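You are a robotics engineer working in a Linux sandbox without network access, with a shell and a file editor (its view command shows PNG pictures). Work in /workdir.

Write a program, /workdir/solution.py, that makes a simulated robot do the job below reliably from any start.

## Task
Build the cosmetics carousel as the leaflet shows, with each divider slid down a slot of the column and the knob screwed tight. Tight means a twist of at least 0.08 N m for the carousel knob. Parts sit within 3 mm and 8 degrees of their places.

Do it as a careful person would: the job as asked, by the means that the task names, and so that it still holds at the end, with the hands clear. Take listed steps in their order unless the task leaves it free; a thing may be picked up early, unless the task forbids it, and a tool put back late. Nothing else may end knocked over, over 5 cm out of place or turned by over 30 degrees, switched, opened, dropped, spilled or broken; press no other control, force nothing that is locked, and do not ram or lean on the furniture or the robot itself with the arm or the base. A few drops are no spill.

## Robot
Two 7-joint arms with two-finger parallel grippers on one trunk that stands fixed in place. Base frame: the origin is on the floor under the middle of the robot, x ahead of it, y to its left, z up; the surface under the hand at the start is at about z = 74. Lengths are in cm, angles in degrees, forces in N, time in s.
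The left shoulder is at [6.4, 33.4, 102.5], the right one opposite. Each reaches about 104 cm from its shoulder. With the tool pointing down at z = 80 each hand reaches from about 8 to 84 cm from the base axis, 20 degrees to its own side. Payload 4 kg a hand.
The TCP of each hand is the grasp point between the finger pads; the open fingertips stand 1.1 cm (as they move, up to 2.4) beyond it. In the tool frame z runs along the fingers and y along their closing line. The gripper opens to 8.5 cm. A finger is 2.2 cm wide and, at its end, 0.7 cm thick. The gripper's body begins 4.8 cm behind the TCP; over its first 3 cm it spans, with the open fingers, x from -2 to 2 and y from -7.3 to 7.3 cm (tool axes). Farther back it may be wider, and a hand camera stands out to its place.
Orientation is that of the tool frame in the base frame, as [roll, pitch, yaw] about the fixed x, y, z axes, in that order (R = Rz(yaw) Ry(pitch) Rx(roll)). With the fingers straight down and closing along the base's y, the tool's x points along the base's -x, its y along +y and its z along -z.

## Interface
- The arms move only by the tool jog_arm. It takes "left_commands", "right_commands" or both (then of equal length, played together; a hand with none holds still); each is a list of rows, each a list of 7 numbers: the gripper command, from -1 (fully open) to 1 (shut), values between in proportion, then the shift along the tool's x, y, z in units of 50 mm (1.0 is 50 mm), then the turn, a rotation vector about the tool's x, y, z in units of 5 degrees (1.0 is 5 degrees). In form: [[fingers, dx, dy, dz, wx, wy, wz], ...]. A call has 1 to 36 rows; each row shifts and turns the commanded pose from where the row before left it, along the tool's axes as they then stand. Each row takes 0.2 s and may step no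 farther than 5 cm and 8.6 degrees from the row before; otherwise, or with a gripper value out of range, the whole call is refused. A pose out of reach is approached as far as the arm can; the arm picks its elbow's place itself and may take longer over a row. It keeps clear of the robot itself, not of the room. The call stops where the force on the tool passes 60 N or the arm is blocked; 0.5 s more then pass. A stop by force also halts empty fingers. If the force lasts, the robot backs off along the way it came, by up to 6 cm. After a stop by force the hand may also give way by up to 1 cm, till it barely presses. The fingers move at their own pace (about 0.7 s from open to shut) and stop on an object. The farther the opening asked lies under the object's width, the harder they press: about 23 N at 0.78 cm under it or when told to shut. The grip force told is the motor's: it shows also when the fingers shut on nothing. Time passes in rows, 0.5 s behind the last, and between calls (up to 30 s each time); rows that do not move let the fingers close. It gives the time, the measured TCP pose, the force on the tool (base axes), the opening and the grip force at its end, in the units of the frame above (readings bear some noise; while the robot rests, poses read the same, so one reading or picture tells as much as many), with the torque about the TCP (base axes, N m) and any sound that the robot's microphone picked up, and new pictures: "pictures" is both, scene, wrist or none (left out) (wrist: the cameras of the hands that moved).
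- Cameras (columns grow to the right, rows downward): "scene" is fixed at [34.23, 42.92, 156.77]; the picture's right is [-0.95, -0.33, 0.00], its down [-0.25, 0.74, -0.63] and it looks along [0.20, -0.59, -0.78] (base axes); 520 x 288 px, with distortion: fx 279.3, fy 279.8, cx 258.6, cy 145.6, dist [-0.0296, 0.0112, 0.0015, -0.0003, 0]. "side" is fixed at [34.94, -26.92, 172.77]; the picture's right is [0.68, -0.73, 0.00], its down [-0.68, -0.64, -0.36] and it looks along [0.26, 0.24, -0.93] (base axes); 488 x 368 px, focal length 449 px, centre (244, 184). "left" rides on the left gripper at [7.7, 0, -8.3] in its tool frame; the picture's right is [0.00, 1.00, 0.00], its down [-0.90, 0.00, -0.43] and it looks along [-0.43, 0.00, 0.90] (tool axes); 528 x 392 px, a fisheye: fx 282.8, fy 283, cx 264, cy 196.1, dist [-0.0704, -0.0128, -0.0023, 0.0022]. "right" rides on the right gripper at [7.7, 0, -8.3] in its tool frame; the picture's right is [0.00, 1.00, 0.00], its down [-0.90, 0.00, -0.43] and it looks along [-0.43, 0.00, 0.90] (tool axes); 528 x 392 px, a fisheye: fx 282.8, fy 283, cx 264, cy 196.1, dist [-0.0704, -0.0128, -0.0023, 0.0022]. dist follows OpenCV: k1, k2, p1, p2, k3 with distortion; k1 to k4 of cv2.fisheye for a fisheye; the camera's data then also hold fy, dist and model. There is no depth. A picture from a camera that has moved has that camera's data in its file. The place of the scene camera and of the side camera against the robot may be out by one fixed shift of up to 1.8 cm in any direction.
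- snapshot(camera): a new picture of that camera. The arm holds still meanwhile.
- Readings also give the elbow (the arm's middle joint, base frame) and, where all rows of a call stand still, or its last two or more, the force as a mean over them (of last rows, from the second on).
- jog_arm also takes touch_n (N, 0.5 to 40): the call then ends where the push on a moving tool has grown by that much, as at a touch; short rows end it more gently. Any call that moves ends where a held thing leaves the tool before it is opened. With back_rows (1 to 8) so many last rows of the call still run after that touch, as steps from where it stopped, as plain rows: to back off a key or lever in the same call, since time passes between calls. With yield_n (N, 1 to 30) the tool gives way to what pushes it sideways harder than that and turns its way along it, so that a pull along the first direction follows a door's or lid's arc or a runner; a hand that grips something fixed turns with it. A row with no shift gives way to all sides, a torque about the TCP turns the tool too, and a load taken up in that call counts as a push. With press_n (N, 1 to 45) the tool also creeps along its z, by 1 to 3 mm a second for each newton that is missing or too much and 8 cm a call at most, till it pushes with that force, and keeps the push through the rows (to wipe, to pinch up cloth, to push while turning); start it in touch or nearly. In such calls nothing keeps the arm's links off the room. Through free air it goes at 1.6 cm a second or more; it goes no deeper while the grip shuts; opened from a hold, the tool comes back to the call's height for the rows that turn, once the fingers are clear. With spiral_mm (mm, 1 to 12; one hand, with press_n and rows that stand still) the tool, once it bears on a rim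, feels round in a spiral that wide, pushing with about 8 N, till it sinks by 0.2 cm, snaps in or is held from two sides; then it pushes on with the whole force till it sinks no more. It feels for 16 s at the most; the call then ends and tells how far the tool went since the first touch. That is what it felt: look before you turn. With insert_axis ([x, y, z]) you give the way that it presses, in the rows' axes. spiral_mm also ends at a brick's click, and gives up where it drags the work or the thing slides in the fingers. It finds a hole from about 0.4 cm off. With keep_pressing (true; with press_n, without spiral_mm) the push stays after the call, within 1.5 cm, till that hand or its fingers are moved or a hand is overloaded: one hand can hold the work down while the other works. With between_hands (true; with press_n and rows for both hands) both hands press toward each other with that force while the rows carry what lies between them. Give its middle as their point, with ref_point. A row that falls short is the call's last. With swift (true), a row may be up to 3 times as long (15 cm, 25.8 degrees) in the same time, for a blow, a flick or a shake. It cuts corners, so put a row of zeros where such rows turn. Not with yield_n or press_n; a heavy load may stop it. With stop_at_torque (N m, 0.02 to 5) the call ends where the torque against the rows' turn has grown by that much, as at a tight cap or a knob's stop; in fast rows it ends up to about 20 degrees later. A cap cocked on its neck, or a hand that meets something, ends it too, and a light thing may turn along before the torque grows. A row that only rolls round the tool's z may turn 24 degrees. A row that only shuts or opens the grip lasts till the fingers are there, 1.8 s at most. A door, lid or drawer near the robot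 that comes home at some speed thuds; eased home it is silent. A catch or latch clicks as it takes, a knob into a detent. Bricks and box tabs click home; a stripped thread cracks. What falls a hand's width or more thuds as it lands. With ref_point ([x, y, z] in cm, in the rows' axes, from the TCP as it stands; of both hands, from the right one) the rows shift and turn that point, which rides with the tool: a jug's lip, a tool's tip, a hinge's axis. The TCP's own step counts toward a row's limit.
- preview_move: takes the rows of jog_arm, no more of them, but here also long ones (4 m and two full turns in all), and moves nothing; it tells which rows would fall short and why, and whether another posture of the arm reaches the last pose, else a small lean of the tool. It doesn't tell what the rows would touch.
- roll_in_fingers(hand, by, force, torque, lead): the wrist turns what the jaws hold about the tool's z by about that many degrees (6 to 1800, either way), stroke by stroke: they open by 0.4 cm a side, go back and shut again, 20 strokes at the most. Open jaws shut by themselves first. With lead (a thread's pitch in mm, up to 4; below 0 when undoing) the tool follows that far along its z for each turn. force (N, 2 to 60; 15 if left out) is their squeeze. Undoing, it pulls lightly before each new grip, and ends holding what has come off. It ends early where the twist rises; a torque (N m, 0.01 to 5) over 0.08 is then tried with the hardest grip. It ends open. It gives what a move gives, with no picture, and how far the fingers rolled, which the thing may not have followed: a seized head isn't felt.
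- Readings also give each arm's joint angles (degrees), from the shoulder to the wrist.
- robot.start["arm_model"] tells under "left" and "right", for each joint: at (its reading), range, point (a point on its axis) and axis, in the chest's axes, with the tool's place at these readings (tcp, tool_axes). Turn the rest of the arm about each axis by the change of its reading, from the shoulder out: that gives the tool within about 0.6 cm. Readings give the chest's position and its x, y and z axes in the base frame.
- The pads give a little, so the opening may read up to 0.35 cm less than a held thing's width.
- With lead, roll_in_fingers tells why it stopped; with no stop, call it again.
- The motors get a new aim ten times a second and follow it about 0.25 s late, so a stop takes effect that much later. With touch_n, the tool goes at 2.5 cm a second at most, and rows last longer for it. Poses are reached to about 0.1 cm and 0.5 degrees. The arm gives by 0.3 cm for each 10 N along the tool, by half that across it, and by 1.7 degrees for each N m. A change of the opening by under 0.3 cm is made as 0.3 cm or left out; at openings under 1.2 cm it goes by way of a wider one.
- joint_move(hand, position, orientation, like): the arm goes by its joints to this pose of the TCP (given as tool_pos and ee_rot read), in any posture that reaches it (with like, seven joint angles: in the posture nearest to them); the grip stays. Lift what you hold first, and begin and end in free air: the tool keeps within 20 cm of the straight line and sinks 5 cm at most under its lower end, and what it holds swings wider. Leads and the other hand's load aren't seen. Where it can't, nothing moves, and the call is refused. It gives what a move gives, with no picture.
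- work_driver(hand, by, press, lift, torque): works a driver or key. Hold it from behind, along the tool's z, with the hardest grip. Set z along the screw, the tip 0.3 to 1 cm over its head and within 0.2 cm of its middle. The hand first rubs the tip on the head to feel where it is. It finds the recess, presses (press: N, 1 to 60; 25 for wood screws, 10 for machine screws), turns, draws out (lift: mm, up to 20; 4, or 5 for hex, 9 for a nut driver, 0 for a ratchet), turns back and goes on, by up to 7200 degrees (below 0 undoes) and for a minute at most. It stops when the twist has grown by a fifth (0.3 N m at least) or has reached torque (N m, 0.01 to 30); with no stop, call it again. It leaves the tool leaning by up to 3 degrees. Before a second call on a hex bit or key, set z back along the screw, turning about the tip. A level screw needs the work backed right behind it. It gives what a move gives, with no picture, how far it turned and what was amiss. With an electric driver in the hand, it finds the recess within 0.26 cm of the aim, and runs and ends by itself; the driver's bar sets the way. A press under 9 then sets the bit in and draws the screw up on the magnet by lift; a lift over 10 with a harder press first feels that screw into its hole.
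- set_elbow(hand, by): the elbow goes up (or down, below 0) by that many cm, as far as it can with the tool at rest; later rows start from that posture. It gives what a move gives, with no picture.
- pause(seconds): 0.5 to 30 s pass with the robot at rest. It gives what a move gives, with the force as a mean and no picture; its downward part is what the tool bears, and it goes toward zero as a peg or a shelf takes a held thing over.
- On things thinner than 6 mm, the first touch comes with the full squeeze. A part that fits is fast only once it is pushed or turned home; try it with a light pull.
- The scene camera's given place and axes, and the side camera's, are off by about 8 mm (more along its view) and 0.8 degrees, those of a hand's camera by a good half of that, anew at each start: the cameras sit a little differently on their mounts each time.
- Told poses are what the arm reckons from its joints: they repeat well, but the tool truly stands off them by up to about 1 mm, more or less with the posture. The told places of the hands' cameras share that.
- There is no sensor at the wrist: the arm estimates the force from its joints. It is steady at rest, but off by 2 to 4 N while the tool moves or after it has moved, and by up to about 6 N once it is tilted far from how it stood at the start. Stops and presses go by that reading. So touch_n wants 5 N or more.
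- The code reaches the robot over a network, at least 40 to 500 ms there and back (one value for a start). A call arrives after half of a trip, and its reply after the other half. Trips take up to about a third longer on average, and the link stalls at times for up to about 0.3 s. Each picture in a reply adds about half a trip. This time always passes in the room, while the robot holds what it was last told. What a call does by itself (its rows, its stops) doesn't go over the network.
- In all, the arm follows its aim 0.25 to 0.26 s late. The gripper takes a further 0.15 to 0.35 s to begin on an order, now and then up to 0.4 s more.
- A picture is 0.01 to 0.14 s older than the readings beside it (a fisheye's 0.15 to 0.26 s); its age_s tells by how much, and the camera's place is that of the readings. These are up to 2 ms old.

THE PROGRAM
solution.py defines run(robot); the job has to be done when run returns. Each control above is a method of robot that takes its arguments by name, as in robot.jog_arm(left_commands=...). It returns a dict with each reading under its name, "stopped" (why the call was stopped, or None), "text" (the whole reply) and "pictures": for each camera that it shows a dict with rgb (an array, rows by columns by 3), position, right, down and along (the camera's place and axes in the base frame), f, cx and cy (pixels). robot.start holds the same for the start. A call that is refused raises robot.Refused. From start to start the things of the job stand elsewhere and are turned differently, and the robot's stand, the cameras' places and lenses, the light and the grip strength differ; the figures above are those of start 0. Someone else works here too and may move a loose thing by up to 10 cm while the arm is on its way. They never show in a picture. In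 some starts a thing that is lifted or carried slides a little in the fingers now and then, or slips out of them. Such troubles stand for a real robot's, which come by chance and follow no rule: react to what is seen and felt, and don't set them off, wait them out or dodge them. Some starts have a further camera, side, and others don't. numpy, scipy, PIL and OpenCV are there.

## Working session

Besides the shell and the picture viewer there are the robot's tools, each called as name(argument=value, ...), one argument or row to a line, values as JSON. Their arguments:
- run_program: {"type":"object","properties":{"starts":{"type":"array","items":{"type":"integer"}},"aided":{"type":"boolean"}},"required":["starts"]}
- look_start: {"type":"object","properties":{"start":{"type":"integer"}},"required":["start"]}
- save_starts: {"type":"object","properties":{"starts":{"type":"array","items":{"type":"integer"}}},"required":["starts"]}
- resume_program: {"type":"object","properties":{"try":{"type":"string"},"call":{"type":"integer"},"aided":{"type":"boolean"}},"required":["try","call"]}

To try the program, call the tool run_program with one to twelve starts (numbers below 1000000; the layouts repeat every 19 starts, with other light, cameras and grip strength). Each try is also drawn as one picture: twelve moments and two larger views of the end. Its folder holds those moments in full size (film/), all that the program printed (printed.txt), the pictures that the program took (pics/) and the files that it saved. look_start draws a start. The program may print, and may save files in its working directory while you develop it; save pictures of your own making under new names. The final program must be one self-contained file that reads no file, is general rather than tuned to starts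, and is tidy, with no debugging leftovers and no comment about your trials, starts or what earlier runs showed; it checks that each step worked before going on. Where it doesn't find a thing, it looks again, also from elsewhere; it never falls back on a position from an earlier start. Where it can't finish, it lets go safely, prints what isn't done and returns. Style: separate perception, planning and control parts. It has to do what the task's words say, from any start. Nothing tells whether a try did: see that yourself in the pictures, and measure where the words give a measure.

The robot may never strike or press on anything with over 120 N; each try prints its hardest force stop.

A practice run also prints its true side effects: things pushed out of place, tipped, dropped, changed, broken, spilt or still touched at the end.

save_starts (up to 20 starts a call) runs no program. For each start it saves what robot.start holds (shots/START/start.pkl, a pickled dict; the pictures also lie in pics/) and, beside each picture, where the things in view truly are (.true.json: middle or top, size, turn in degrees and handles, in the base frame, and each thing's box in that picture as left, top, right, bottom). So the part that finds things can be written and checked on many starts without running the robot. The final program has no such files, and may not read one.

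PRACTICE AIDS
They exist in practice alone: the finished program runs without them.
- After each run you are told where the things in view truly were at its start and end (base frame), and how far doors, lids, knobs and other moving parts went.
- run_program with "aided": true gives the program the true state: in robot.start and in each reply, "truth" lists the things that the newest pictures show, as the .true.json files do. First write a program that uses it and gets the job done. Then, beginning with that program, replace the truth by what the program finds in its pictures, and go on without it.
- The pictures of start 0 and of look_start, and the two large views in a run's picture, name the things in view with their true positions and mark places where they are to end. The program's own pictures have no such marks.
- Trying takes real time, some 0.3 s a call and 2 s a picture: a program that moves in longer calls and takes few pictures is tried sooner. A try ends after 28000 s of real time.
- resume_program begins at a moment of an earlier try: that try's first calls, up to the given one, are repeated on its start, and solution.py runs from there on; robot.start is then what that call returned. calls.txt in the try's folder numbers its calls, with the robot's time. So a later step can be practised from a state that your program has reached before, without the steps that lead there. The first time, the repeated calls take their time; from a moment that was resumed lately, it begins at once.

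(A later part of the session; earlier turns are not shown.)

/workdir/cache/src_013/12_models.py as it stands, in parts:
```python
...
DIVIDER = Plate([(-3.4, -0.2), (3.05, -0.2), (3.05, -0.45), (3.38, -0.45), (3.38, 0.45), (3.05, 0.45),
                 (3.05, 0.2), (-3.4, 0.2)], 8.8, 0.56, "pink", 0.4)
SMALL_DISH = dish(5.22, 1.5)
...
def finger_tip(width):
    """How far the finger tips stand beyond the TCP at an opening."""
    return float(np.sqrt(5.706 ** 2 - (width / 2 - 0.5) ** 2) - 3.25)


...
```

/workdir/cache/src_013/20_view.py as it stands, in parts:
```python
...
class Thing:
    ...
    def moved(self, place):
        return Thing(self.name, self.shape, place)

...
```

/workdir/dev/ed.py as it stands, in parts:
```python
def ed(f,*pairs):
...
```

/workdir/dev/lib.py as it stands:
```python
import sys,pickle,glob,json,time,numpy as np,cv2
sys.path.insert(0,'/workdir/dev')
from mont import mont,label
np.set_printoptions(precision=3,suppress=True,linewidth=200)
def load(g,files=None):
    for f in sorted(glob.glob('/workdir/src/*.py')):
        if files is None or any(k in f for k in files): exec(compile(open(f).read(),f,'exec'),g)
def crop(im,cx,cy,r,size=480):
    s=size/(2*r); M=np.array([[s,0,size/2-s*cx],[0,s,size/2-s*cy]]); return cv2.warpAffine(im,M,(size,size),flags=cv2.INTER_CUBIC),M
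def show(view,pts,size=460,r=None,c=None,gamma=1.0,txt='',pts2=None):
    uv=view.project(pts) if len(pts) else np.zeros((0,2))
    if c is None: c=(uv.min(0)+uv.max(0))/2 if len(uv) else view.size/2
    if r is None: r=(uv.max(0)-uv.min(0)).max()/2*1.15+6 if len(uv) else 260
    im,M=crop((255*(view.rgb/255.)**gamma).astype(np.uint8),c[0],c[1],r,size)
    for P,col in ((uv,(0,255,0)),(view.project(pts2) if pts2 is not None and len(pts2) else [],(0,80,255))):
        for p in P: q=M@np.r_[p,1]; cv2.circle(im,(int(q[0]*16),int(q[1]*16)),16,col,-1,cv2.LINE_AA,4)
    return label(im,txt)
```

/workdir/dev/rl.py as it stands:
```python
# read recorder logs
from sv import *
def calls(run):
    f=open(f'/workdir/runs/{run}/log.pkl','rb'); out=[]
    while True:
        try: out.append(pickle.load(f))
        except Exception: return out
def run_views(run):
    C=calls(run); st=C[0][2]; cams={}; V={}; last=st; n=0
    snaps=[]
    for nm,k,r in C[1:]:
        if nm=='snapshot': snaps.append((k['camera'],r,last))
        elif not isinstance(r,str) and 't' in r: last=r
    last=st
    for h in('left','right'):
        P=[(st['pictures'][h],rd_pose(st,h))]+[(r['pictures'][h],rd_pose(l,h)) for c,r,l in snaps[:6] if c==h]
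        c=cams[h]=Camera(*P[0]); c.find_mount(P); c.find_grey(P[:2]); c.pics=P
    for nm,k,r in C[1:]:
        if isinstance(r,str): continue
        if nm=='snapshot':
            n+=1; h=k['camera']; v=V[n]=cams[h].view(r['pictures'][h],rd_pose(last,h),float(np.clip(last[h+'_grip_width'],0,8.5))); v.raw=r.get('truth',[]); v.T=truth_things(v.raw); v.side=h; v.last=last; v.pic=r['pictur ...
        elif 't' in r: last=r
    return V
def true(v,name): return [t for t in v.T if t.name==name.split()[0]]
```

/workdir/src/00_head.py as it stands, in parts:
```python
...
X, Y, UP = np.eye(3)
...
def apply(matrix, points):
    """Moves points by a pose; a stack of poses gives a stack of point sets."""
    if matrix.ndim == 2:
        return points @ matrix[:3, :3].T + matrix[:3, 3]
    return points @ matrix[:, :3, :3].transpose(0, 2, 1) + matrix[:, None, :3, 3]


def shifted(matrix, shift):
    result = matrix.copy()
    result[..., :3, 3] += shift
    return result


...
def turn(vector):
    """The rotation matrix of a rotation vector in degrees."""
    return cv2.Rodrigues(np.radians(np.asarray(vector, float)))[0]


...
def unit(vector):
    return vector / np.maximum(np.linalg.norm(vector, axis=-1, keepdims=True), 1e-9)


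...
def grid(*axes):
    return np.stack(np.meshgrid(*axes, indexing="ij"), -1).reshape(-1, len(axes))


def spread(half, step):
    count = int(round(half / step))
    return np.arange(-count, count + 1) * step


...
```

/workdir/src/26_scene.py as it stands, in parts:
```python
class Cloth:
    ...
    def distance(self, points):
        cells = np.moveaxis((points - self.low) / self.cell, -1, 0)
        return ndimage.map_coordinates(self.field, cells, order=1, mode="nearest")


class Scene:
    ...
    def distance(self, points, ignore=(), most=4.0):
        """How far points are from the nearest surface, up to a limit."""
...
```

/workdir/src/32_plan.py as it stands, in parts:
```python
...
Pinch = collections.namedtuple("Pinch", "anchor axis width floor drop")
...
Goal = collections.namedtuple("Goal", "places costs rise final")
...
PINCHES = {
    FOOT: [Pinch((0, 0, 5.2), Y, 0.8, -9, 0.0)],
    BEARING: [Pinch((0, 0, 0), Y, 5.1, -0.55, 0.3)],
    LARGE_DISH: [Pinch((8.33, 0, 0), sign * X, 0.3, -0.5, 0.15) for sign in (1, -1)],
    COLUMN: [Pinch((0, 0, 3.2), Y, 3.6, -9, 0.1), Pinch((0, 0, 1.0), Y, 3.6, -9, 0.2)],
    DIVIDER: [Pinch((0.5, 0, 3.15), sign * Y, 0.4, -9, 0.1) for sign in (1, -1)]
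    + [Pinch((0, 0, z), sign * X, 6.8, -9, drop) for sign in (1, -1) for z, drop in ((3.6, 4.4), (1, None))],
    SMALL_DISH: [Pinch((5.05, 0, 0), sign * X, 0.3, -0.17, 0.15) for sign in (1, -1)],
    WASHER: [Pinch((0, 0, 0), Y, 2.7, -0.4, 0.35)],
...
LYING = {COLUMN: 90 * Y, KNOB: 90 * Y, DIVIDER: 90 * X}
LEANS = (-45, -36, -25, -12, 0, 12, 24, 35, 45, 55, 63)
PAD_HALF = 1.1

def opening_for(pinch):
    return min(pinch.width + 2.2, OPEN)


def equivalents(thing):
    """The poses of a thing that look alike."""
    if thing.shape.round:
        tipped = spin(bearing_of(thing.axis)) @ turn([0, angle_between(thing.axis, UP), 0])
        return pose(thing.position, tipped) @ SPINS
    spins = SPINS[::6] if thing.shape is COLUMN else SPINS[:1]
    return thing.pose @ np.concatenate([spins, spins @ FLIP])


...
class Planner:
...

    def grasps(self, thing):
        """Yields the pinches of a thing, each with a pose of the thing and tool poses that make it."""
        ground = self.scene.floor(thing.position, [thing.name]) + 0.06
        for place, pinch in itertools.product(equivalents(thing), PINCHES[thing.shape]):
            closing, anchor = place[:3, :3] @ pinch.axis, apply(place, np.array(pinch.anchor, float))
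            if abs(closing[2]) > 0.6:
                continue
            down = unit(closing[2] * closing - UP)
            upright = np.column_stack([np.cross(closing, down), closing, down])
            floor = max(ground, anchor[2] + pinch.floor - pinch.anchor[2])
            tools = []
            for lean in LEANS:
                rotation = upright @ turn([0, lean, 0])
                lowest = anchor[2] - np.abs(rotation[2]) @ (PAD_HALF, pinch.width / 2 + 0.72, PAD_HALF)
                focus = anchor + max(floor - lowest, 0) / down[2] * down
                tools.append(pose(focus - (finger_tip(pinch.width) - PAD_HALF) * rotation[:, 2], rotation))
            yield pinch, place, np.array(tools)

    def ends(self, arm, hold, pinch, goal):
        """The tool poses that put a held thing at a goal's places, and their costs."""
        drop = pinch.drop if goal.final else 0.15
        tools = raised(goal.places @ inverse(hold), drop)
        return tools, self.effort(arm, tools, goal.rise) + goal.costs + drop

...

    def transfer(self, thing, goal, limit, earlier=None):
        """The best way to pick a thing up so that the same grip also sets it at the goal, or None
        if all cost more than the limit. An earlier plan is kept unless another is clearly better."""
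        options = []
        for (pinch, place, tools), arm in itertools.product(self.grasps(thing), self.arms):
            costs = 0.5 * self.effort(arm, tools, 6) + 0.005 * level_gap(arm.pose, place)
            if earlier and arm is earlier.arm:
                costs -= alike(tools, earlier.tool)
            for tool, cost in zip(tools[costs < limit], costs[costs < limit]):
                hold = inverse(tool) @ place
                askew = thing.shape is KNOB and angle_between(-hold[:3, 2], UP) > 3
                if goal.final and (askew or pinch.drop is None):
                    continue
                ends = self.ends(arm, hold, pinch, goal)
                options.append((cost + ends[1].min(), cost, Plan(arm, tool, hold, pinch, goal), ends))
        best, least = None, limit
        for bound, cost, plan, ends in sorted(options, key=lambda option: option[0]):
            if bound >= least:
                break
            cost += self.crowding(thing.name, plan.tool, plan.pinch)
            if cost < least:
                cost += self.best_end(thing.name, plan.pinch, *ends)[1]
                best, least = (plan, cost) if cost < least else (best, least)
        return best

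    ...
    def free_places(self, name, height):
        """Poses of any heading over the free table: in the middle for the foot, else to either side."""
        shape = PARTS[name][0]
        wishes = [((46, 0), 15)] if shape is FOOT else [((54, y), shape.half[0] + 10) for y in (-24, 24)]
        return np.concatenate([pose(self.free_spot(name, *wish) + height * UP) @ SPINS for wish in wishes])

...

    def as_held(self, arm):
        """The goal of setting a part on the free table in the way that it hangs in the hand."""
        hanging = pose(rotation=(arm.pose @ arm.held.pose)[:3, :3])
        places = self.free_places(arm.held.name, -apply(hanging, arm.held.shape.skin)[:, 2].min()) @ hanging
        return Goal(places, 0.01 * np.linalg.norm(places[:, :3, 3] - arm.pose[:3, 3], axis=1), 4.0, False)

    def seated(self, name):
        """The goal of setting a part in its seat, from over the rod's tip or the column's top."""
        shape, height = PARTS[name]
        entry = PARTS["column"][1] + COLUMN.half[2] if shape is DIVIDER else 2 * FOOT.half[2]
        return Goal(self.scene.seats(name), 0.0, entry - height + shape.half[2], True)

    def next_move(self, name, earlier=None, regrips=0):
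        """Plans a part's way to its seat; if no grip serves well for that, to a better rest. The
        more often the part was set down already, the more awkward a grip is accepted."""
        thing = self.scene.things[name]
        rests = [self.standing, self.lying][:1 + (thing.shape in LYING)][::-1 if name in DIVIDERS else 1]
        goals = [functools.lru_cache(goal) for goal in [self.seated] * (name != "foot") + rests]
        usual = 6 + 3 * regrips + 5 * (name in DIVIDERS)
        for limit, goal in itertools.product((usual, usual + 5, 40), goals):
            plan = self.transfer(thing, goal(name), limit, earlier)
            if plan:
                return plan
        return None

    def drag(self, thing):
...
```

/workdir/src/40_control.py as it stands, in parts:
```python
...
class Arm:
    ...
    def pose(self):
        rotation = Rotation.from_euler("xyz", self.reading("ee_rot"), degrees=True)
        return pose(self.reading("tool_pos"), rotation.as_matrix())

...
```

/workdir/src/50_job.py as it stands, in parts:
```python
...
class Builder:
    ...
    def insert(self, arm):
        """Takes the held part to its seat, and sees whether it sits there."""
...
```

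```bash
cd /workdir && cat src/50_job.py; cat dev/ed.py dev/mk.sh dev/drops.py
```

```text
# ==================================================================================================
# The job
# ==================================================================================================

PATIENCE = 14


class Builder:
    """Builds the carousel part by part, looking before and after each step."""

    def __init__(self, robot):
        self.link = Link(robot)
        self.arms = [Arm(self.link, side) for side in ("left", "right")]
        self.scene = Scene()
        self.planner = Planner(self.scene, self.arms)
        self.last_seen, self.tight = {}, False
        self.regrips, self.misses, self.stuck, self.troubles = (collections.Counter() for _ in range(4))

    # ---------------------------------------------------------------------------------- looking

    def shot_pair(self, x, y, apart, z, lean):
        """Brings the open hands to either side of a place, and returns a shot of each."""
        tools = [pose([x, y + sign * apart, z], facing(0, lean)) for sign in (1, -1)]
        self.link.jog({arm.side: arm.rows_through([tool]) for arm, tool in zip(self.arms, tools)})
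        return [arm.shot() for arm in self.arms]

    def calibrated_views(self, pairs):
        views = []
        for arm, shots in zip(self.arms, zip(*pairs)):
            arm.camera.find_mount(shots)
            arm.camera.find_grey(shots[:2])
            views += [arm.camera.view(*shot) for shot in shots]
        return views

    def survey(self):
        """Finds the board from near the robot, then everything else from over the board."""
        pairs, height = [[arm.camera.first_shot for arm in self.arms]], self.scene.table + 27
        for arm in self.arms:
            arm.raise_elbow()
        for x, apart, lean in ((47, 14, 20), (54, 12, 30), (58, 30, 30)):
            pairs.append(self.shot_pair(x, 0, apart, height, lean))
            if self.scene.find_setting(self.calibrated_views(pairs)):
                break
        else:
            raise Trouble("the parts board isn't to be seen")
        x, y, _ = self.scene.things["board"].position
        pairs.append(self.shot_pair(x - 3, y, 29, height - 1, 22))
        pairs.append(self.shot_pair(x, y, 12, height + 1, 28))
        views = self.calibrated_views(pairs)
        self.scene.find_setting(views)
        self.scene.find_parts(PARTS, views)

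    def overview(self, points):
        """Views from over each of the points."""
        views = []
        for arm, tool in filter(None, map(self.planner.overlook, points)):
            with contextlib.suppress(OutOfReach):
                self.employ(arm)
                arm.opening = OPEN
                views.append(self.look_from(arm, tool))
        return views

    def hunt(self, name):
        """Looks for a missing part round where it was last seen, then all over the table."""
        scene = self.scene
        if name in self.last_seen:
            middle = self.last_seen.pop(name)
            views = self.overview([middle + offset for offset in ((0, 9, 0), (-8, 0, 0), (0, -9, 0))])
            if views and scene.search(name, scene.volume(views, middle, (24, 24), 0.6), scene.seats(name)[:4]):
                return
        scene.find_parts([name], self.overview(scene.things["board"].position
                                               + grid((-22, 0), (-32, -11, 11, 32), [0])))
        if name not in scene.things:
            raise Trouble(f"the {name} isn't to be found")

    def look_from(self, arm, tool):
        self.travel(arm, tool)
        return arm.look()

    def refind(self, name, views):
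        self.last_seen[name] = self.scene.things[name].position
        if not self.scene.refind(name, views):
            raise Trouble(f"the {name} isn't where it was")
        return self.scene.things[name]

    def look_at_hold(self, arm, tool=None):
        """Takes a view, from a tool pose if one is given, and sees how the part sits in the hand."""
        view = arm.look() if tool is None else self.look_from(arm, tool)
        arm.held = find_in_hand(arm.held, view, self.scene.others())
        return view.holding(arm.held)

    # ----------------------------------------------------------------------------------- moving

    def travel(self, arm, tool):
        try:
            way = self.planner.route(arm, tool)
            if way is None:
                raise OutOfReach(arm, "has no free way to")
            arm.go(*way)
        except OutOfReach:
            self.planner.failed.append(tool)
            raise

    def park(self, arm):
        place = self.planner.rest(arm)
        if level_gap(arm.pose, place) > 3:
            self.travel(arm, place)
            arm.raise_elbow()

    def unwind(self, arm):
        """Brings an arm, by its joints, into an easy posture high over the table."""
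        arm.move(at_height(arm.pose, max(arm.pose[2, 3], self.scene.table + 28)))
        arm.unwind(pose([50, 0.7 * arm.reach.shoulder[1], self.scene.table + 33], facing(0)))

    def employ(self, arm):
        """Takes the other arm out of this one's way, and readies this one."""
        self.park(self.arms[arm is self.arms[0]])
        if arm.wound_up():
            self.unwind(arm)

    def plan_move(self, name, earlier=None):
        plan = self.planner.next_move(name, earlier, self.regrips[name])
        if plan is None:
            self.dislodge(name)
            raise Trouble(f"there is no room or reach to grip the {name}")
        return plan

    def dislodge(self, name):
        """Looks anew at a part that can't be gripped; from the second time on, drags it away first."""
        self.stuck[name] += 1
        way = self.stuck[name] > 1 and self.planner.drag(self.scene.things[name])
        if way:
            arm, tool, shift = way
            self.employ(arm)
            arm.grip(0.3)
            self.travel(arm, raised(tool, 4))
            arm.lower(raised(tool, -0.8), step=0.4)
            arm.drag(shift)
            arm.move(raised(arm.pose, 5), step=2)
        self.last_seen[name] = self.scene.things.pop(name).position
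        self.hunt(name)

    def fetch(self, name):
        """Looks closely at a part, and picks it up."""
        plan = self.plan_move(name)
        for _ in range(3):
            arm, earlier = plan.arm, plan
            self.employ(arm)
            arm.opening = opening_for(plan.pinch)
            peeks = self.planner.peeks(arm, plan.tool, self.scene.things[name])
            self.refind(name, [self.look_from(arm, tool) for tool in peeks])
            plan = self.plan_move(name, earlier)
            if plan.arm is arm and alike(plan.tool, earlier.tool):
                break
        else:
            arm = plan.arm
            self.employ(arm)
            self.travel(arm, raised(plan.tool, 5))
        arm.plan, arm.opening = plan, opening_for(plan.pinch)
        arm.go(raised(plan.tool, 4), raised(plan.tool, 2), step=2)
        if arm.lower(plan.tool) > 0.35:
            raise Trouble(f"the fingers met something on their way to the {name}")
        hold = shifted(plan.hold, apply(inverse(arm.pose), plan.tool[:3, 3]) * [1, 0, 1])
        arm.grip(0)
        if not arm.grips():
            raise Trouble(f"the fingers missed the {name}")
        if name == "knob" and self.scene.on_rod(self.scene.things[name]):
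            arm.unscrew()
        arm.held = self.scene.things.pop(name).moved(hold)
        arm.go(self.planner.way_out(arm, 1.5 if name == "foot" else 3.5), step=1.5)

    def choose_end(self, arm, goal):
        """Which of a goal's places to take the held part to, and the tool pose there."""
        tools, costs = self.planner.ends(arm, arm.held.pose, arm.plan.pinch, goal)
        index, _ = self.planner.best_end(arm.held.name, arm.plan.pinch, tools, costs)
        if index is None:
            raise BadGrip(f"the {arm.held.name} can't be put in place as it is held")
        return index, tools[index]

    def release(self, arm, place):
        """Lets go of the part, lifts the hand off it, and returns views of it."""
        thing, arm.held = arm.held.moved(place), None
        self.scene.things[thing.name] = thing
        arm.grip(opening_for(arm.plan.pinch))
        high, low = self.planner.peeks(arm, arm.pose, thing)
        arm.go(low, step=2)
        return [arm.look(), self.look_from(arm, high)]

    def set_down(self, arm, goal):
        """Puts the held part on the table."""
        name = arm.held.name
        self.look_at_hold(arm, raised(self.choose_end(arm, goal)[1], 2.5))
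        index, end = self.choose_end(arm, goal)
        self.travel(arm, raised(end, 2))
        if arm.lower(end, step=0.4) > 0.7 and not self.misses[name]:
            self.misses[name] += 1
            raise Trouble(f"something is in the way of the {name}")
        self.regrips[name] += 1
        self.refind(name, self.release(arm, goal.places[index]))

    def aim(self, arm):
        """Sights the held part and its way in. Returns its seat, and the pose above that at which
        it starts to go in."""
        name, scene = arm.held.name, self.scene
        goal = self.planner.seated(name)
        index, end = self.choose_end(arm, goal)
        marks = grid([0], [0], [0, -0.6, -1.2])
        if name in DIVIDERS:
            marks = np.vstack([marks, grid([-1.8, 1.8], [-1.8, 1.8], [-2.0])])
        top = raised(scene.things["foot"].pose, FOOT.half[2])
        over = raised(end, goal.rise - arm.plan.pinch.drop + 1.3 + 2.1 * (name in DIVIDERS))
        sights = self.planner.sights(arm, over, top[:3, 3] + marks)
        if not scene.find_carousel([self.look_at_hold(arm, tool) for tool in sights]):
            scene.find_carousel([self.look_at_hold(arm, shifted(over, (-2, y, 9))) for y in (-7, 7)])
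            raise Trouble("the carousel isn't to be seen")
        if level_gap(scene.things["foot"].pose, top) > 1.5:
            raise Trouble("the carousel isn't where it was")
        return scene.seats(name)[index], raised(scene.seats(name)[index], goal.rise)

    def enter(self, arm, entry):
        """Starts the held part onto the rod or into its slot. After a miss it aims a little aside."""
        name = arm.held.name
        aim = shifted(entry, 0.12 * min(self.misses[name], 1) * heading(137 * self.misses[name]))
        over = raised(aim @ inverse(arm.held.pose), 1.4)
        arm.go(at_height(over, max(arm.pose[2, 3], over[2, 3])), over, step=2.5)
        self.look_at_hold(arm)
        tool, (depth, needed) = aim @ inverse(arm.held.pose), (0.9, 0.22) if name == "knob" else (1.2, 0.6)
        if depth - arm.lower(raised(tool, 0.4), raised(tool, -depth), step=0.25) < needed and "dish" not in name:
            arm.feel_for_hole(5 if self.misses[name] else 3)
        return self.is_in(arm, entry, needed)

    def is_in(self, arm, entry, depth):
        """Whether the held part's lower end is seen to be so far down the rod or the slot."""
        self.look_at_hold(arm)
        nose = np.array([3.2 * (arm.held.shape is DIVIDER), 0, -arm.held.shape.half[2]])
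        way = apply(arm.pose @ arm.held.pose, nose) - apply(entry, nose)
        return arm.grips() and way[2] < -depth and np.hypot(*way[:2]) < 0.55

    def slide_home(self, arm, seat, entry):
        """Takes a part that has entered down to its seat. One that sticks on its way is left to slide."""
        way = (arm.pose @ arm.held.pose)[2, 3] - seat[2, 3] - arm.plan.pinch.drop
        return way < 0.15 or arm.lower(raised(arm.pose, -way), touch=12.0) < 1 or self.is_in(arm, entry, 0.6)

    def insert(self, arm):
        """Takes the held part to its seat, and sees whether it sits there."""
        name = arm.held.name
        seat, entry = self.aim(arm)
        if not (self.enter(arm, entry) and (name == "knob" or self.slide_home(arm, seat, entry))):
            self.misses[name] += 1
            raise Trouble(f"the {name} didn't go in")
        self.tight = name == "knob" and any(arm.roll(900, TIGHT) for _ in range(5))
        height = 0.7 if name == "knob" else apply(arm.pose, arm.held.position)[2] - seat[2, 3]
        views = self.release(arm, seat)
        if not self.scene.shows(name, seat, height, views):
            self.refind(name, views)
        if self.scene.seat_of(name) is None or name == "knob" and not self.tight:
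            raise Trouble(f"the {name} doesn't sit right")

    def advance(self, name):
        """Takes the next step with a part, and notes it as built in once it is seen in its seat."""
        arm = next((arm for arm in self.arms if arm.held), None)
        if arm is None and name not in self.scene.things:
            self.hunt(name)
        elif arm is None:
            self.fetch(name)
        elif arm.plan.goal.final:
            self.insert(arm)
        else:
            self.set_down(arm, arm.plan.goal)
        seat = self.scene.seat_of(name)
        if seat is not None and (name != "knob" or self.tight) and (name != "foot" or self.regrips[name]):
            self.scene.things[name].pose = seat
            self.scene.built.append(name)

    def regain(self, trouble):
        """After a trouble: notes what has left the hands, and lifts the hands clear."""
        for arm in self.arms:
            if arm.held and not arm.grips():
                self.last_seen[arm.held.name], arm.held = apply(arm.pose, arm.held.position), None
            if arm.held and isinstance(trouble, BadGrip):
                arm.plan = arm.plan._replace(goal=self.planner.as_held(arm))
            if not arm.held and arm.opening == 0:
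                arm.grip(opening_for(arm.plan.pinch))
            arm.move(self.planner.way_out(arm, 0), step=1.5)
        if isinstance(trouble, OutOfReach):
            self.unwind(trouble.arm)

    def missing(self):
        return [name for name in PARTS if name not in self.scene.built]

    def next_part(self):
        """The next part in the leaflet's order; among the dividers, one that isn't stuck."""
        first = self.missing()[0]
        return min((name for name in self.missing() if PARTS[name] == PARTS[first]), key=self.stuck.__getitem__)

    def build(self):
        """Works on the parts until all are built in."""
        while self.missing():
            name = self.next_part()
            try:
                self.advance(name)
            except Trouble as trouble:
                self.troubles[name] += 1
                with contextlib.suppress(Trouble):
                    self.regain(trouble)
                if self.troubles[name] > PATIENCE:
                    raise
            if self.regrips[name] > PATIENCE:
                raise Trouble(f"no grip was found that seats the {name}")

    def finish(self):
        """Puts down whatever is still held, and takes the hands clear."""
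        for arm in self.arms:
            with contextlib.suppress(Trouble):
                if arm.held:
                    self.set_down(arm, self.planner.as_held(arm))
            with contextlib.suppress(Trouble):
                arm.held = None
                arm.grip(OPEN)
                self.park(arm)


def run(robot):
    builder = Builder(robot)
    try:
        builder.survey()
        builder.build()
    except Trouble as trouble:
        print(f"Not done: {', '.join(builder.missing())} ({trouble}).")
    else:
        print("The carousel is built and its knob is tight.")
    builder.finish()
def ed(f,*pairs):
    import glob
    p=glob.glob(f'/workdir/src/{f}*.py')[0] if f[0].isdigit() else '/workdir/'+f; s=open(p).read()
    for a,b in zip(pairs[::2],pairs[1::2]):
        if isinstance(a,tuple):
            i=s.index(a[0]); j=s.index(a[1],i) if a[1] else len(s); s=s[:i]+b+s[j:]
        else:
            assert s.count(a)==1,(f,s.count(a),a); s=s.replace(a,b)
    open(p,'w').write(s)
# usage: mk.sh [python settings]  -> solution.py with recorder
cd /workdir; (cat src/*.py; echo; echo "$1"; cat dev/rec.py; [ -n "$2" ] && cat $2) > solution.py; python3 -c "import ast;ast.parse(open('solution.py').read())" && python3 -m pyflakes solution.py 2>/dev/null | head
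def _noroll(*a): _P('READY TO ROLL'); print('ready to roll'); raise _Stop
Arm.roll=_noroll
_go=Arm.go; _D={'n':collections.Counter(),'go':0,'rng':None}
def _dgo(a,*w,step=4.5):
    if _D['rng'] is None: _D['rng']=np.random.default_rng(int(a.camera.first_shot[0]['rgb'].sum()))
    _D['go']=_D['go']+1 if a.held else 0
    if a.held and _D['go']==2 and _D['n'][a.held.name]<DROPS.get(a.held.name.split()[0],0):
        _D['n'][a.held.name]+=1; rows=a.rows_through(w,step); k=int(_D['rng'].integers(0,min(12,len(rows)-2)))
        a.opening=min(a.width+1.5,OPEN)
        for r in rows[k:]: r[0]=1-2*a.opening/OPEN
        _P('INJECT DROP',a.held.name,k); a.link.jog({a.side:rows[:k+5]}); raise Trouble('dropped on purpose')
    return _go(a,*w,step=step)
Arm.go=_dgo
_bld=Builder.build
def _build(s):
    while True:
        try: return _bld(s)
        except Trouble as t:
            n=s.next_part(); _P('GAVE UP',n,t)
            if any(a.held for a in s.arms) or n in('foot','column','knob'): raise
            s.scene.things[n]=Thing(n,PARTS[n][0],pose([0,200,0])); s.scene.built.append(n)
Builder.build=_build
```

```bash
cd /workdir && sed -n 78,114p src/12_models.py; cat dev/rec.py; cat dev/pc.py; cat dev/t25.py; cat dev/p3.sh; nproc; ls runs
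```

```text
def gripper_boxes(width):
    """The boxes of the fingers and the palm at an opening; pads and finger backs come first."""
    tip, gap = finger_tip(width), width / 2
    swing = 0.58 - np.arcsin((gap - 0.55) / 5.76)
    ends, links = [], []
    for side in (np.array([1, 1]), np.array([-1, 1])):
        knuckle, heel = side * (gap + 0.77, tip - 4.45), side * (gap + 2.57, tip - 5.1)
        crank = side * (3.06 + 3.17 * np.cos(swing), 3.17 * np.sin(swing) - 8.36)
        ends += [block((-1.1, 1.1), side[0] * np.array([gap, gap + 0.72]), (tip - 3.75, tip)),
                 block((-0.8, 0.8), side[0] * np.array([gap + 0.7, gap + 1.35]), (tip - 4.4, tip - 0.75))]
        links += [link(side * (1.32, -7.76), knuckle, 1.8), link(knuckle, heel, 0.9),
                  link(crank, heel, 1.35), link(side * (3.06, -8.36), crank, 1.35)]
    return ends + links + [block((-2, 2), (-2.5, 2.5), (-7.8, -4.8))]


def box_skin(box, spacing):
    frame, half = box
    cells = grid(*(np.linspace(-h, h, int(np.ceil(2 * h / spacing)) + 1) for h in half))
    return apply(frame, cells[np.any(np.abs(cells) > half - 1e-6, axis=1)])


@functools.lru_cache(maxsize=None)
def hand_skin(width):
    """Points all over the hand, its camera and the wrist, and the room that each is to keep."""
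    boxes = gripper_boxes(width)
    boxes += [block((-3.2, 3.2), (-3.8, 3.8), (-10, -7.8)), block((-5.5, -3), (-1.7, 1.7), (-12, -8)),
              block((6.2, 10), (-1.7, 1.7), (-11.6, -7.8)), block((3, 7), (-1.2, 1.2), (-12, -10)),
              block((4, 8.3), (-4.7, 4.7), (-21, -13.5))]
    fingers = np.vstack([box_skin(box, 0.6) for box in boxes[:4]])
    body = np.vstack([box_skin(box, 1.3) for box in boxes[4:]]
                     + [Turned.circle(3.9, z, 1.2) for z in (-10, -11.3, -12.6)]
                     + [Turned.circle(5.0, z, 2.0) for z in np.arange(-36.0, -13.0, 2.0)])
    return np.vstack([fingers, body]), np.r_[np.full(len(fingers), 0.1), 0.3 - 0.04 * body[:, 2]]




# ---- development recorder
import pickle as _pk, time as _tm, traceback as _tb, os as _os
np.set_printoptions(precision=2,suppress=True,linewidth=250)
_O=open(_os.environ.get('OUT','out.txt'),'w'); _S={'t':0,'n':0,'p':0,'truth':[],'t0':_tm.time()}
def _P(*a): print('%6.1f c%d'%(_S['t'],_S['n']),*a,file=_O,flush=True)
def _fp(T): return '%s %s'%(T[:3,3].round(2),facing_angles(T[:3,:3]).round(1))
def _ft(t): return 'None' if t is None else '%s %s tilt%.1f az%.0f yaw%.1f'%(t.name,t.position.round(2),angle_between(t.axis,UP),bearing_of(t.axis),bearing_of(t.pose[:3,0]))
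def _tr(name,near=None):
    k=name.split()[0]; c=[t for t in _S['truth'] if k in t['name'] and 'centre' in t]
    if near is not None: c=sorted(c,key=lambda t:np.linalg.norm(np.array(t['centre'])-near))[:1]
    return ' '.join('TRUE %s y%s t%s'%(t['centre'],t['yaw'],t['tilt']) for t in c)
class _Rob:
    def __init__(s,robot):
        s.r=robot; s.start=robot.start; s.Refused=robot.Refused; s.f=open(_os.environ.get('LOG','log.pkl'),'wb'); _pk.dump(('start',{},dict(robot.start)),s.f)
    def __getattr__(s,name):
        def f(**k):
            try: r=getattr(s.r,name)(**k)
            except s.Refused as e: _P('REFUSED',name,e); _pk.dump((name,k,str(e)),s.f); raise
            _S['n']+=1; _S['t']=r.get('t',_S['t'])
            if name=='snapshot': _S['p']+=1; _S['truth']=r.get('truth',[])
            _pk.dump((name,k,dict(r)),s.f); s.f.flush()
            if name not in('snapshot','preview_move','set_elbow'):
                h=k.get('hand') or ('left' if 'left_commands' in k else 'right'); o={a:b for a,b in k.items() if 'commands' not in a and a!='hand'}
                _P('  .',name[:4],h[0],len(k.get(h+'_commands',[])),o or '',r[h+'_tool_pos'],'F',r[h+'_force'],'w',r[h+'_grip_width'],'j',np.round(r[h+'_joint angles']).astype(int),(r['stopped'] or '')[:90], ('TEXT '+' '.join(l for l in r['text'].split('\n') if not l.startswith(('left_','right_','t:','chest')))[:400]) if 'spiral_mm' in k or name!='jog_arm' else '')
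            return r
        return f
def _wrap(obj,name,fmt,pre=None):
    g=obj is None; f=globals()[name] if g else getattr(obj,name)
    def w(*a,**k):
        if pre: _P(pre(*a,**k))
        r=f(*a,**k)
        if fmt and fmt(r,*a,**k): _P(fmt(r,*a,**k))
        return r
    if g: globals()[name]=w
    else: setattr(obj,name,w)
_wrap(None,'identify',lambda r,name,*a:' id %.2f %s %s'%(r[1],_ft(r[0]),_tr(name,r[0].position if r[0] else None)) if _S['p']>6 else ' s %s %.2f'%(name,r[1]))
_wrap(None,'find_in_hand',lambda r,h,v,o:' hand d%s rot%s world %s t%.0f %s'%((r.position-h.position).round(2),turn_vector(r.pose[:3,:3]@h.pose[:3,:3].T).round(1),apply(v.tool,r.position).round(2),angle_between(v.tool[:3,:3]@r.axis,UP),_tr(h.name,apply(v.tool,r.position))))
_wrap(Scene,'shows',lambda r,s,n,p,h,v:' shows %s %s %s'%(r,p[:3,3].round(2),_tr(n,p[:3,3])))
_wrap(Scene,'find_rod',lambda r,s,v:' rod %s stack %s %s'%(r,s.things['foot'].position.round(2),_tr('foot')))
_wrap(Scene,'find_turn',lambda r,s,v:' turn %s %s'%(_ft(s.things['column']),_tr('column')) if 'column' in s.built else '')
_wrap(Planner,'next_move',lambda r,s,n,*a:'plan %s %s'%(n,r and '%s %s final=%s'%(r.arm.side,_fp(r.tool),r.goal.final)))
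_wrap(Builder,'aim',lambda r,s,a:'aim seat %s'%r[0][:3,3].round(2))
_wrap(Builder,'regain',None,lambda s,t:'TROUBLE %s'%t)
_wrap(Builder,'hunt',None,lambda s,n:'HUNT %s'%n)
_wrap(Arm,'lower',lambda r,a,*g,**k:' lower left %.2f'%r)
_wrap(Arm,'look',lambda r,a:' look #%d %s'%(_S['p'],_fp(r.tool)))
class _Stop(Exception): pass
STOP_AFTER=globals().get('STOP_AFTER')
_adv=Builder.advance
def _advance(s,name):
    if STOP_AFTER in s.scene.built: raise _Stop
    if name!=_S.get('name'): _S['name']=name; _P('=====',name,'real',round(_tm.time()-_S['t0']))
    _adv(s,name)
Builder.advance=_advance
_wrap(Planner,'drag',lambda r,s,t:'DRAG %s'%(r and (r[0].side,_fp(r[1]),r[2]),))
_run=run
def run(robot):
    try: _run(_Rob(robot))
    except _Stop: pass
    except Exception: _P('CRASH',_tb.format_exc()); print('CRASH')
    _P('END real',round(_tm.time()-_S['t0']))
_C=open(_os.environ.get('CASES','cases.pkl'),'wb')
def _th(t): return None if t is None else (t.name,t.pose.copy())
def _case(kind,views,**k): _pk.dump(dict(kind=kind,call=_S['n'],views=[(getattr(v,'n',None),_th(v.held)) for v in views],**k),_C); _C.flush()
def _state(s): return dict(things=[_th(t) for t in s.things.values()],built=list(s.built))
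_lk=Arm.look
def _look(a): v=_lk(a); v.n=_S['p']; return v
Arm.look=_look
def _rec(obj,name,before):
    g=obj is None; f=globals()[name] if g else getattr(obj,name)
    def w(*a): before(*a); return f(*a)
    if g: globals()[name]=w
    else: setattr(obj,name,w)
_rec(None,'find_in_hand',lambda h,v,o=(),*x:_case('hand',[v],held=_th(h),others=[_th(t) for t in o]))
_rec(Scene,'shows',lambda s,n,p,h,v:_case('shows',v,name=n,place=p.copy(),height=h,**_state(s)))
_rec(Scene,'refind',lambda s,n,v:_case('refind',v,name=n,**_state(s)))
_rec(Scene,'find_carousel',lambda s,v:_case('carousel',v,**_state(s)))
_rec(Scene,'search',lambda s,n,vol,*h:_case('search',vol.views,name=n,low=vol.low,high=vol.points[-1,-1,-1],cell=vol.cell,**_state(s)))
# planner on recorded states
from cs import *
from p1 import FA,fa
def state(run,call,redo=True):
    c=[c for c in cases([run],['search']) if c['call']==call][-1]; S=c['scene']; V=run_views(run); st=calls(run)[0][2]
    S.survey_views=[V[i] for i in range(1,7)]; cams={v.side:v.cam for v in V.values()}
    S.scenery=[S.things['leaflet'],Cloth(S.survey_views,S.things['board'])]
    th=S.search(c['name'],Volume(c['views'],c['low'],c['high']+.01,c['cell'],S.scenery))
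    arms=[FA(h,st,cams[h]) for h in('left','right')]
    return S,Planner(S,arms),th,c['views']
if __name__=='__main__':
  ims=[]
  for run,call in eval(sys.argv[1]):
    S,PL,th,vs=state('014_start%d'%run,call); print(run,call,th.position.round(1),'zrow',th.pose[2,:3].round(2)); n=collections.Counter()
    ims.append(pic(best_views(th,vs,[],1)[0],[th],400,txt=str(call)))
    for pinch,place,tools in PL.grasps(th):
        for t in tools:
            e=min(PL.effort(a,t,6) for a in PL.arms); cr=PL.crowding(th.name,t,pinch); n[pinch.width,e<20,cr<99]+=1
    t0=time.time(); p=PL.next_move(th.name); print('  ',dict(n),p and (p.arm.side,fa(p.tool),p.pinch.anchor,p.goal.final),round(time.time()-t0,1))
  mont(ims,4,'v/a.png')
# replay searches
from cs import *
import sv
ims=[]; cl=Cloth.__new__(Cloth)
for c in cases(runs_for(sys.argv[2],sys.argv[1]),['search']):
    if c['call']<20 or (len(sys.argv)>3 and not eval(sys.argv[3])): continue
    S=c['scene']; n=c['name']; vs=c['views']; t0=time.time()
    r=S.search(n,Volume(vs,c['low'],c['high']+.01,c['cell'],S.scenery))
    if r is None: print(c['id'],n,'NONE'); continue
    t=raw(vs,n,r.position)
    if t is None: continue
    e=errs(n,r.pose,t)
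    if e[0]>.4 or e[1]>5 or 5<t['tilt']%180: print(c['id'],n,'!!' if e[0]>.4 or e[1]>5 else '','%.2f %.0f'%e,t['centre'],t['tilt'],'%.0fs'%(time.time()-t0))
    if e[0]>.4 or e[1]>5: ims.append(pic(best_views(r,vs,[],1)[0],[r],txt=c['id']))
if ims: mont(ims[:12],4,f'v/h{sys.argv[1]}.png')
f=$1; shift; (python3 $f 0 "$@" > /tmp/a1 2>&1 & python3 $f 1 "$@" > /tmp/a2 2>&1; wait); cat /tmp/a1 /tmp/a2
2
002_start1
003_start0
003_start10
003_start13
003_start14
004_start13
004_start15
004_start3
004_start4
004_start7
005_start13
005_start15
005_start3
005_start7
006_start19
006_start20
006_start21
006_start22
006_start23
006_start24
006_start25
006_start26
006_start27
006_start28
006_start29
006_start30
007_start28
007_start31
007_start32
007_start33
007_start34
007_start35
007_start36
007_start37
008_start19
008_start21
008_start22
008_start25
009_start21
010_start19
010_start20
010_start21
010_start22
010_start24
010_start25
010_start28
010_start29
011_start21
011_start24
011_start29
011_start38
011_start43
011_start47
012_start21
013_start29
013_start38
013_start43
013_start47
014_start39
014_start40
```

```bash
cd /workdir && cp -r src cache/src_014 && cat dev/cs.py && cat dev/p1.py && cat dev/t21.py && cat dev/p2.sh
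```

```text
from rl import *
SH={**{n:s for n,(s,_) in PARTS.items()},'board':BOARD,'leaflet':LEAFLET}
def mk(t): return None if t is None else Thing(t[0],HOLDER if 'holder' in t[0] else SH[t[0]],t[1].copy())
def cases(runs,kinds):
    for run in runs:
        V=run_views(run); f=open(f'/workdir/runs/{run}/cases.pkl','rb')
        while True:
            try: c=pickle.load(f)
            except EOFError: break
            if c['kind'] not in kinds or any(n is None for n,_ in c['views']): continue
            c['views']=[V[n].holding(mk(h)) if h else V[n] for n,h in c['views']]; c['id']=f"{run[1:3]}_{run.split('start')[1]}/{c['call']}"
            if 'things' in c:
                S=c['scene']=Scene(); S.things={t[0]:mk(t) for t in c['things']}; S.built=c['built']; S.scenery=[S.things.get('leaflet',S.things['board'])]
            yield c
def runs_for(pat,part=None):
    R=sorted(p.split('/')[-2] for q in pat.split(',') for p in glob.glob(f'/workdir/runs/{q}*/cases.pkl')); return R if part is None else R[int(part)::2]
def raw(views,name,near):
    c=[t for v in views[::-1] for t in v.raw if name.split()[0] in t['name'] and 'centre' in t]
    return min(c,key=lambda t:np.linalg.norm(np.array(t['centre'])-near)) if c else None
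def errs(name,place,t):
    tl=angle_between(place[:3,2],UP); tt=t['tilt']
    if name!='knob' and 'dish' not in name: tl,tt=min(tl,180-tl),min(tt,180-tt)
    return np.linalg.norm(place[:3,3]-t['centre']),abs(tl-tt)
def pic(view,things,size=380,gamma=.8,txt='',others=()):
    P=[apply(t.pose,t.visible_edges(view,others)[0]) for t in things]; uv=view.project(np.vstack([t.skin() for t in things[:1]])); uv=np.clip(uv,0,view.size)
    return show(view,P[0],size,r=(uv.max(0)-uv.min(0)).max()/2*1.2+15,c=(uv.min(0)+uv.max(0))/2,gamma=gamma,txt=txt,pts2=P[1] if len(P)>1 else None)
# planner dry run on cached surveys
from sv import *
class FA:
    def __init__(s,side,st,cam):
        s.side=side; s.reach=Reach(side,st); s.camera=cam; s.opening=s.width=OPEN; s.held=None; s.park()
    def park(s): s.pose=pose([44,50 if s.side=='left' else -50,101],facing(0)); s.azimuth=0
    def sweep(s,w,step=4.5,ts=8.): return s.reach.sweep(s.pose,s.azimuth,w,step,ts)
    def go(s,T): s.pose=T; a=s.reach.azimuth(T); s.azimuth=a+wrap(facing_angles(T[:3,:3])[0]-a)
def scene_of(n):
    st,cams,views,T=survey_log(n); P,C=pickle.load(open(f'cache/{n}.pkl','rb')); S=Scene()
    for k,p in P.items(): S.things[k]=Thing(k,PARTS[k][0] if k in PARTS else {'board':BOARD,'leaflet':LEAFLET}.get(k,HOLDER),p)
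    c=Cloth.__new__(Cloth); c.__dict__=C; S.scenery=[S.things['leaflet'],c]; S.survey_views=views
    k=S.things['knob']; tk=[t for t in T if t.name=='knob'][0]
    k.pose=pose(tk.position,{13:turn([0,73,0]),5:spin(60)@turn([0,90,0])}.get(n%19,turn([tk.tilt,0,0])))
    return S,[FA(h,st,cams[h]) for h in('left','right')]
fa=lambda T:'%d/%d'%tuple(facing_angles(T[:3,:3])[:2].round())
if __name__=='__main__':
  for n in eval(sys.argv[1]):
    S,arms=scene_of(n); PL=Planner(S,arms); out=[]; t0=time.time()
    def travel(a,T):
        w=PL.route(a,T)
        if w is None: out.append('NOROUTE')
        a.go(T)
    for name in PARTS:
        for k in range(4):
            p=PL.next_move(name,None,k)
            if not p: out.append(name+' NOPLAN'); break
            a=p.arm; a.opening=a.width=opening_for(p.pinch)
            for o in arms:
                if o is not a: T=o.pose; az=o.azimuth; o.park(); G=o.pose; o.pose=T; o.azimuth=az; travel(o,G)
            for T in PL.peeks(a,p.tool,S.things[name]): travel(a,T)
            th=S.things.pop(name); pl=min(equivalents(th),key=lambda q:np.linalg.norm(apply(q,np.array(p.pinch.anchor,float))-p.tool[:3,3])+9*np.linalg.norm(q[:3,:3]@p.pinch.axis-p.tool[:3,1]))
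            a.held=th.moved(p.hold); a.width=p.pinch.width; a.go(raised(p.tool,3))
            E_=PL.ends(a,a.held.pose,p.pinch,p.goal); end=E_[0][PL.best_end(name,p.pinch,*E_)[0]]
            if p.goal.final:
                top=raised(end,p.goal.rise+1.2-p.pinch.drop); f=S.things['foot'].position
                pts=np.array([[f[0],f[1],z] for z in(86.5,87.2,88)]); ss=PL.sights(a,top,pts)
                for T in ss: travel(a,T)
                if len(ss)<2: out.append('ONESIGHT')
            else: travel(a,raised(end,3))
            S.things[name]=th.moved(raised(end,-p.pinch.drop)@a.held.pose); a.held=None; a.width=a.opening; a.go(raised(end,p.goal.rise+2 if p.goal.final else 5))
            if name[:3] in("col","kno") or not p.goal.final and name!="foot": out.append(f"{name[:3]}{a.side[0].upper()} {fa(p.tool)}>{fa(end)}"+('' if p.goal.final else '@%d,%d'%tuple(end[:2,3])))
            if p.goal.final or name=='foot': S.built.append(name); break
    print(n%19,round(time.time()-t0),' '.join(out),flush=True)
from cs import *
import sv
exec(sys.argv[3] if len(sys.argv)>3 else '',sv.__dict__); ims=[]; E_=collections.defaultdict(list)
for c in cases(runs_for(sys.argv[2],sys.argv[1]),['refind','shows']):
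    S=c['scene']; n=c['name']; vs=c['views']; old=S.things[n]; t=raw(vs,n,old.position)
    if t is None: continue
    if c['kind']=='shows':
        ok=S.shows(n,c['place'],c.get('height',.3),vs); true=np.linalg.norm(c['place'][:3,3]-t['centre'])<.3
        if ok!=true: print(c['id'],n,'shows',ok,true); ims.append(pic(vs[0],[old],txt=c['id']))
        continue
    r=S.refind(n,vs)
    if r is None: print(c['id'],n,'NONE',t['centre'],t['tilt']); ims.append(pic(vs[-1],[old],txt=c['id'])); continue
    t=raw(vs,n,r.position); e=errs(n,r.pose,t); d=r.position-t['centre']; E_[n[:3]].append(d)
    if e[0]>.27 or e[1]>3: print(c['id'],n,d.round(2),'%.0f/%d'%(e[1],t['tilt'])); ims.append(pic(vs[-1],[r,old],txt=c['id']))
print(len(ims),'bad',' '.join(f'{k}{len(v)} xy%.2f z%.2f+-%.2f'%(np.median(np.linalg.norm(np.array(v)[:,:2],axis=1)),np.median(v,0)[2],np.std(np.clip(v,-.4,.4),0)[2]) for k,v in E_.items() if len(v)>2))
if ims: mont(ims[:12],4,f'v/h{sys.argv[1]}.png')
(python3 $1 "range(19,29)" $2 > /tmp/a1 2>&1 & python3 $1 "range(29,38)" $2 > /tmp/a2 2>&1; wait); cat /tmp/a1 /tmp/a2
```

```bash
cd /workdir && cat > /tmp/e1.py <<'EOF'
import sys; sys.path.insert(0,'dev')
from ed import ed
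ed('32',
('    DIVIDER: [Pinch((0.5, 0, 3.15)', '    SMALL_DISH: [Pinch'),
'''    DIVIDER: [Pinch(anchor, sign * axis, width, -9, drop) for sign in (1, -1) for anchor, axis, width, drop in (
        ((0.5, 0, 3.15), Y, 0.4, 0.1), ((-2.4, 0, 3.3), Y, 0.4, None), ((-2.4, 0, 0), Y, 0.4, None),
        ((2.9, 0, 0), Y, 0.85, None), ((0, 0, 3.6), X, 6.8, 4.4), ((0, 0, 1.0), X, 6.8, None))],
''',
'LEANS = (-45, -36, -25, -12, 0, 12, 24, 35, 45, 55, 63)\n',
'LEANS = np.array([pose(rotation=turn(lean * Y)) for lean in (-45, -36, -25, -12, 0, 12, 24, 35, 45, 55, 63)])\n',
'def equivalents(thing):',
'''def tip_corners(width):
    """The corners of both finger tips at an opening, in the tool frame."""
    sides = np.outer((-1, 1), (width / 2, width / 2 + 0.72)).ravel()
    return grid((-PAD_HALF, PAD_HALF), sides, [finger_tip(width)])


def bites(thing, tools, width):
    """For tool poses: whether both pads get a hold on a thing."""
    pad = grid(spread(1.0, 0.2), [max(width / 2 - 0.15, 0)], finger_tip(width) - np.arange(0.1, 2.2, 0.2))
    return np.all([thing.distance(apply(tools, pad * (1, side, 1))).min(1) < 0.02 for side in (1, -1)], axis=0)


def equivalents(thing):''',
('    def grasps(self, thing):','    def ends(self'),
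'''    def grasps(self, thing):
        """Yields the pinches of a thing, each with a pose of the thing and tool poses that make it.
        These are drawn back as far as the finger tips need to clear what the thing lies on."""
        for place, pinch in itertools.product(equivalents(thing), PINCHES[thing.shape]):
            closing, anchor = place[:3, :3] @ pinch.axis, apply(place, np.array(pinch.anchor, float))
            if abs(closing[2]) > 0.8:
                continue
            down = unit(closing[2] * closing - UP)
            tools = (pose(anchor, np.column_stack([np.cross(closing, down), closing, down]))
                     @ LEANS @ pose((PAD_HALF - finger_tip(pinch.width)) * UP))
            backs = np.arange(0, 2, 0.02)[:, None] * -down
            tips = apply(tools, np.vstack([tip_corners(pinch.width), tip_corners(opening_for(pinch))]))
            tips = tips[:, :, None] + backs
            gaps = self.scene.distance(tips.reshape(-1, 3), [thing.name], 0.1).reshape(tips.shape[:3])
            clear = np.all((gaps > 0.05) & (tips[..., 2] > anchor[2] + pinch.floor - pinch.anchor[2]), axis=1)
            tools = shifted(tools, backs[clear.argmax(1)])
            yield pinch, place, tools[clear.any(1) & bites(thing, tools, pinch.width)]

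''',
'def transfer(self, thing, goal, limit, earlier=None):', 'def transfer(self, thing, grasps, goal, limit, earlier=None):',
'itertools.product(self.grasps(thing), self.arms)', 'itertools.product(grasps, self.arms)',
('    def as_held(self, arm):','    def seated(self'),
'''    def as_it_is(self, thing):
        """The goal of setting a part on the free table, tilted as it is."""
        tilted = pose(rotation=thing.pose[:3, :3])
        places = self.free_places(thing.name, -apply(tilted, thing.shape.skin)[:, 2].min()) @ tilted
        return Goal(places, 0.01 * np.linalg.norm(places[:, :3, 3] - thing.position, axis=1), 4.0, False)

    def as_held(self, arm):
        return self.as_it_is(arm.held.moved(arm.pose @ arm.held.pose))

''',
'''        for limit, goal in itertools.product((usual, usual + 5, 40), goals):
            plan = self.transfer(thing, goal(name), limit, earlier)
            if plan:
                return plan
        return None
''',
'''        grasps = list(self.grasps(thing))
        for limit, goal in itertools.product((usual, usual + 5, 40), goals):
            plan = self.transfer(thing, grasps, goal(name), limit, earlier)
            if plan:
                return plan
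        return self.transfer(thing, grasps, self.as_it_is(thing), 40, earlier)
''')
ed('50',
'(0.9, 0.22) if name == "knob" else (1.2, 0.6)', '(0.9, 0.3) if name == "knob" else (1.2, 0.6)',
'step=0.25) < needed and', 'step=0.25) < needed + 0.08 and')
EOF
python3 /tmp/e1.py && cat dev/sv.py | head -30; cat dev/rl.py
```

```text
# recorded surveys
from lib import *
import os
load(globals(),['00_','10_','12_','20_','22_','24_','26_','28_','30_','32_','34_'])
sys.path.insert(0,'/workdir'); from tools_truth import truth
def rd_pose(r,h): return pose(r[h+'_tool_pos'],Rotation.from_euler('xyz',r[h+'_ee_rot'],degrees=True).as_matrix())
NAMES={'foot':FOOT,'bearing':BEARING,'large':LARGE_DISH,'column':COLUMN,'divider':DIVIDER,'small':SMALL_DISH,'washer':WASHER,'knob':KNOB,'board':BOARD,'leaflet':LEAFLET}
def truth_things(tr):
    out={}
    for t in tr:
        for k,sh in NAMES.items():
            if k in t['name']:
                c=np.array(t['centre'],float); R=spin(t['yaw']+{'divider':180,'board':90,'leaflet':90}.get(k,0))
                if k=='leaflet': R=R@turn([90,0,0])
                elif not t.get('tilt'): c[2]=t['foot_top_z'][0]+sh.half[2]
                if k=='board': c[2]=74.45
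                th=Thing(k,sh,pose(c,R)); th.tilt=t.get('tilt',0); out[k,tuple(c.round(0))]=th
    return list(out.values())
def survey_log(n):
    f=sorted(glob.glob(f'/workdir/runs/00[67]_start{n}/log.pkl'))[-1]; L=pickle.load(open(f,'rb')); st=L[0]; cams={}; views=[]
    for h in('left','right'):
        P=[st['pictures'][h]]+[r['pictures'][h] for r in L[1:] if r['cam']==h]
        c=cams[h]=Camera(P[0],rd_pose(st,h)); P=[(p,told_pose(p)@inverse(c.told_mount)) for p in P]; c.pics=P; c.find_mount(P[:2]); c.find_grey(P[:2]); views+=[c.view(*p) for p in P]
    return st,cams,views,truth_things(sum([r['truth'] for r in L],[]))
# read recorder logs
from sv import *
def calls(run):
    f=open(f'/workdir/runs/{run}/log.pkl','rb'); out=[]
    while True:
        try: out.append(pickle.load(f))
        except Exception: return out
def run_views(run):
    C=calls(run); st=C[0][2]; cams={}; V={}; last=st; n=0
    snaps=[]
    for nm,k,r in C[1:]:
        if nm=='snapshot': snaps.append((k['camera'],r,last))
        elif not isinstance(r,str) and 't' in r: last=r
    last=st
    for h in('left','right'):
        P=[(st['pictures'][h],rd_pose(st,h))]+[(r['pictures'][h],rd_pose(l,h)) for c,r,l in snaps[:6] if c==h]
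        c=cams[h]=Camera(*P[0]); c.find_mount(P); c.find_grey(P[:2]); c.pics=P
    for nm,k,r in C[1:]:
        if isinstance(r,str): continue
        if nm=='snapshot':
            n+=1; h=k['camera']; v=V[n]=cams[h].view(r['pictures'][h],rd_pose(last,h),float(np.clip(last[h+'_grip_width'],0,8.5))); v.raw=r.get('truth',[]); v.T=truth_things(v.raw); v.side=h; v.last=last; v.pic=r['pictures'][h]; v.cam=cams[h]; v.reply=r
        elif 't' in r: last=r
    return V
def true(v,name): return [t for t in v.T if t.name==name.split()[0]]
```

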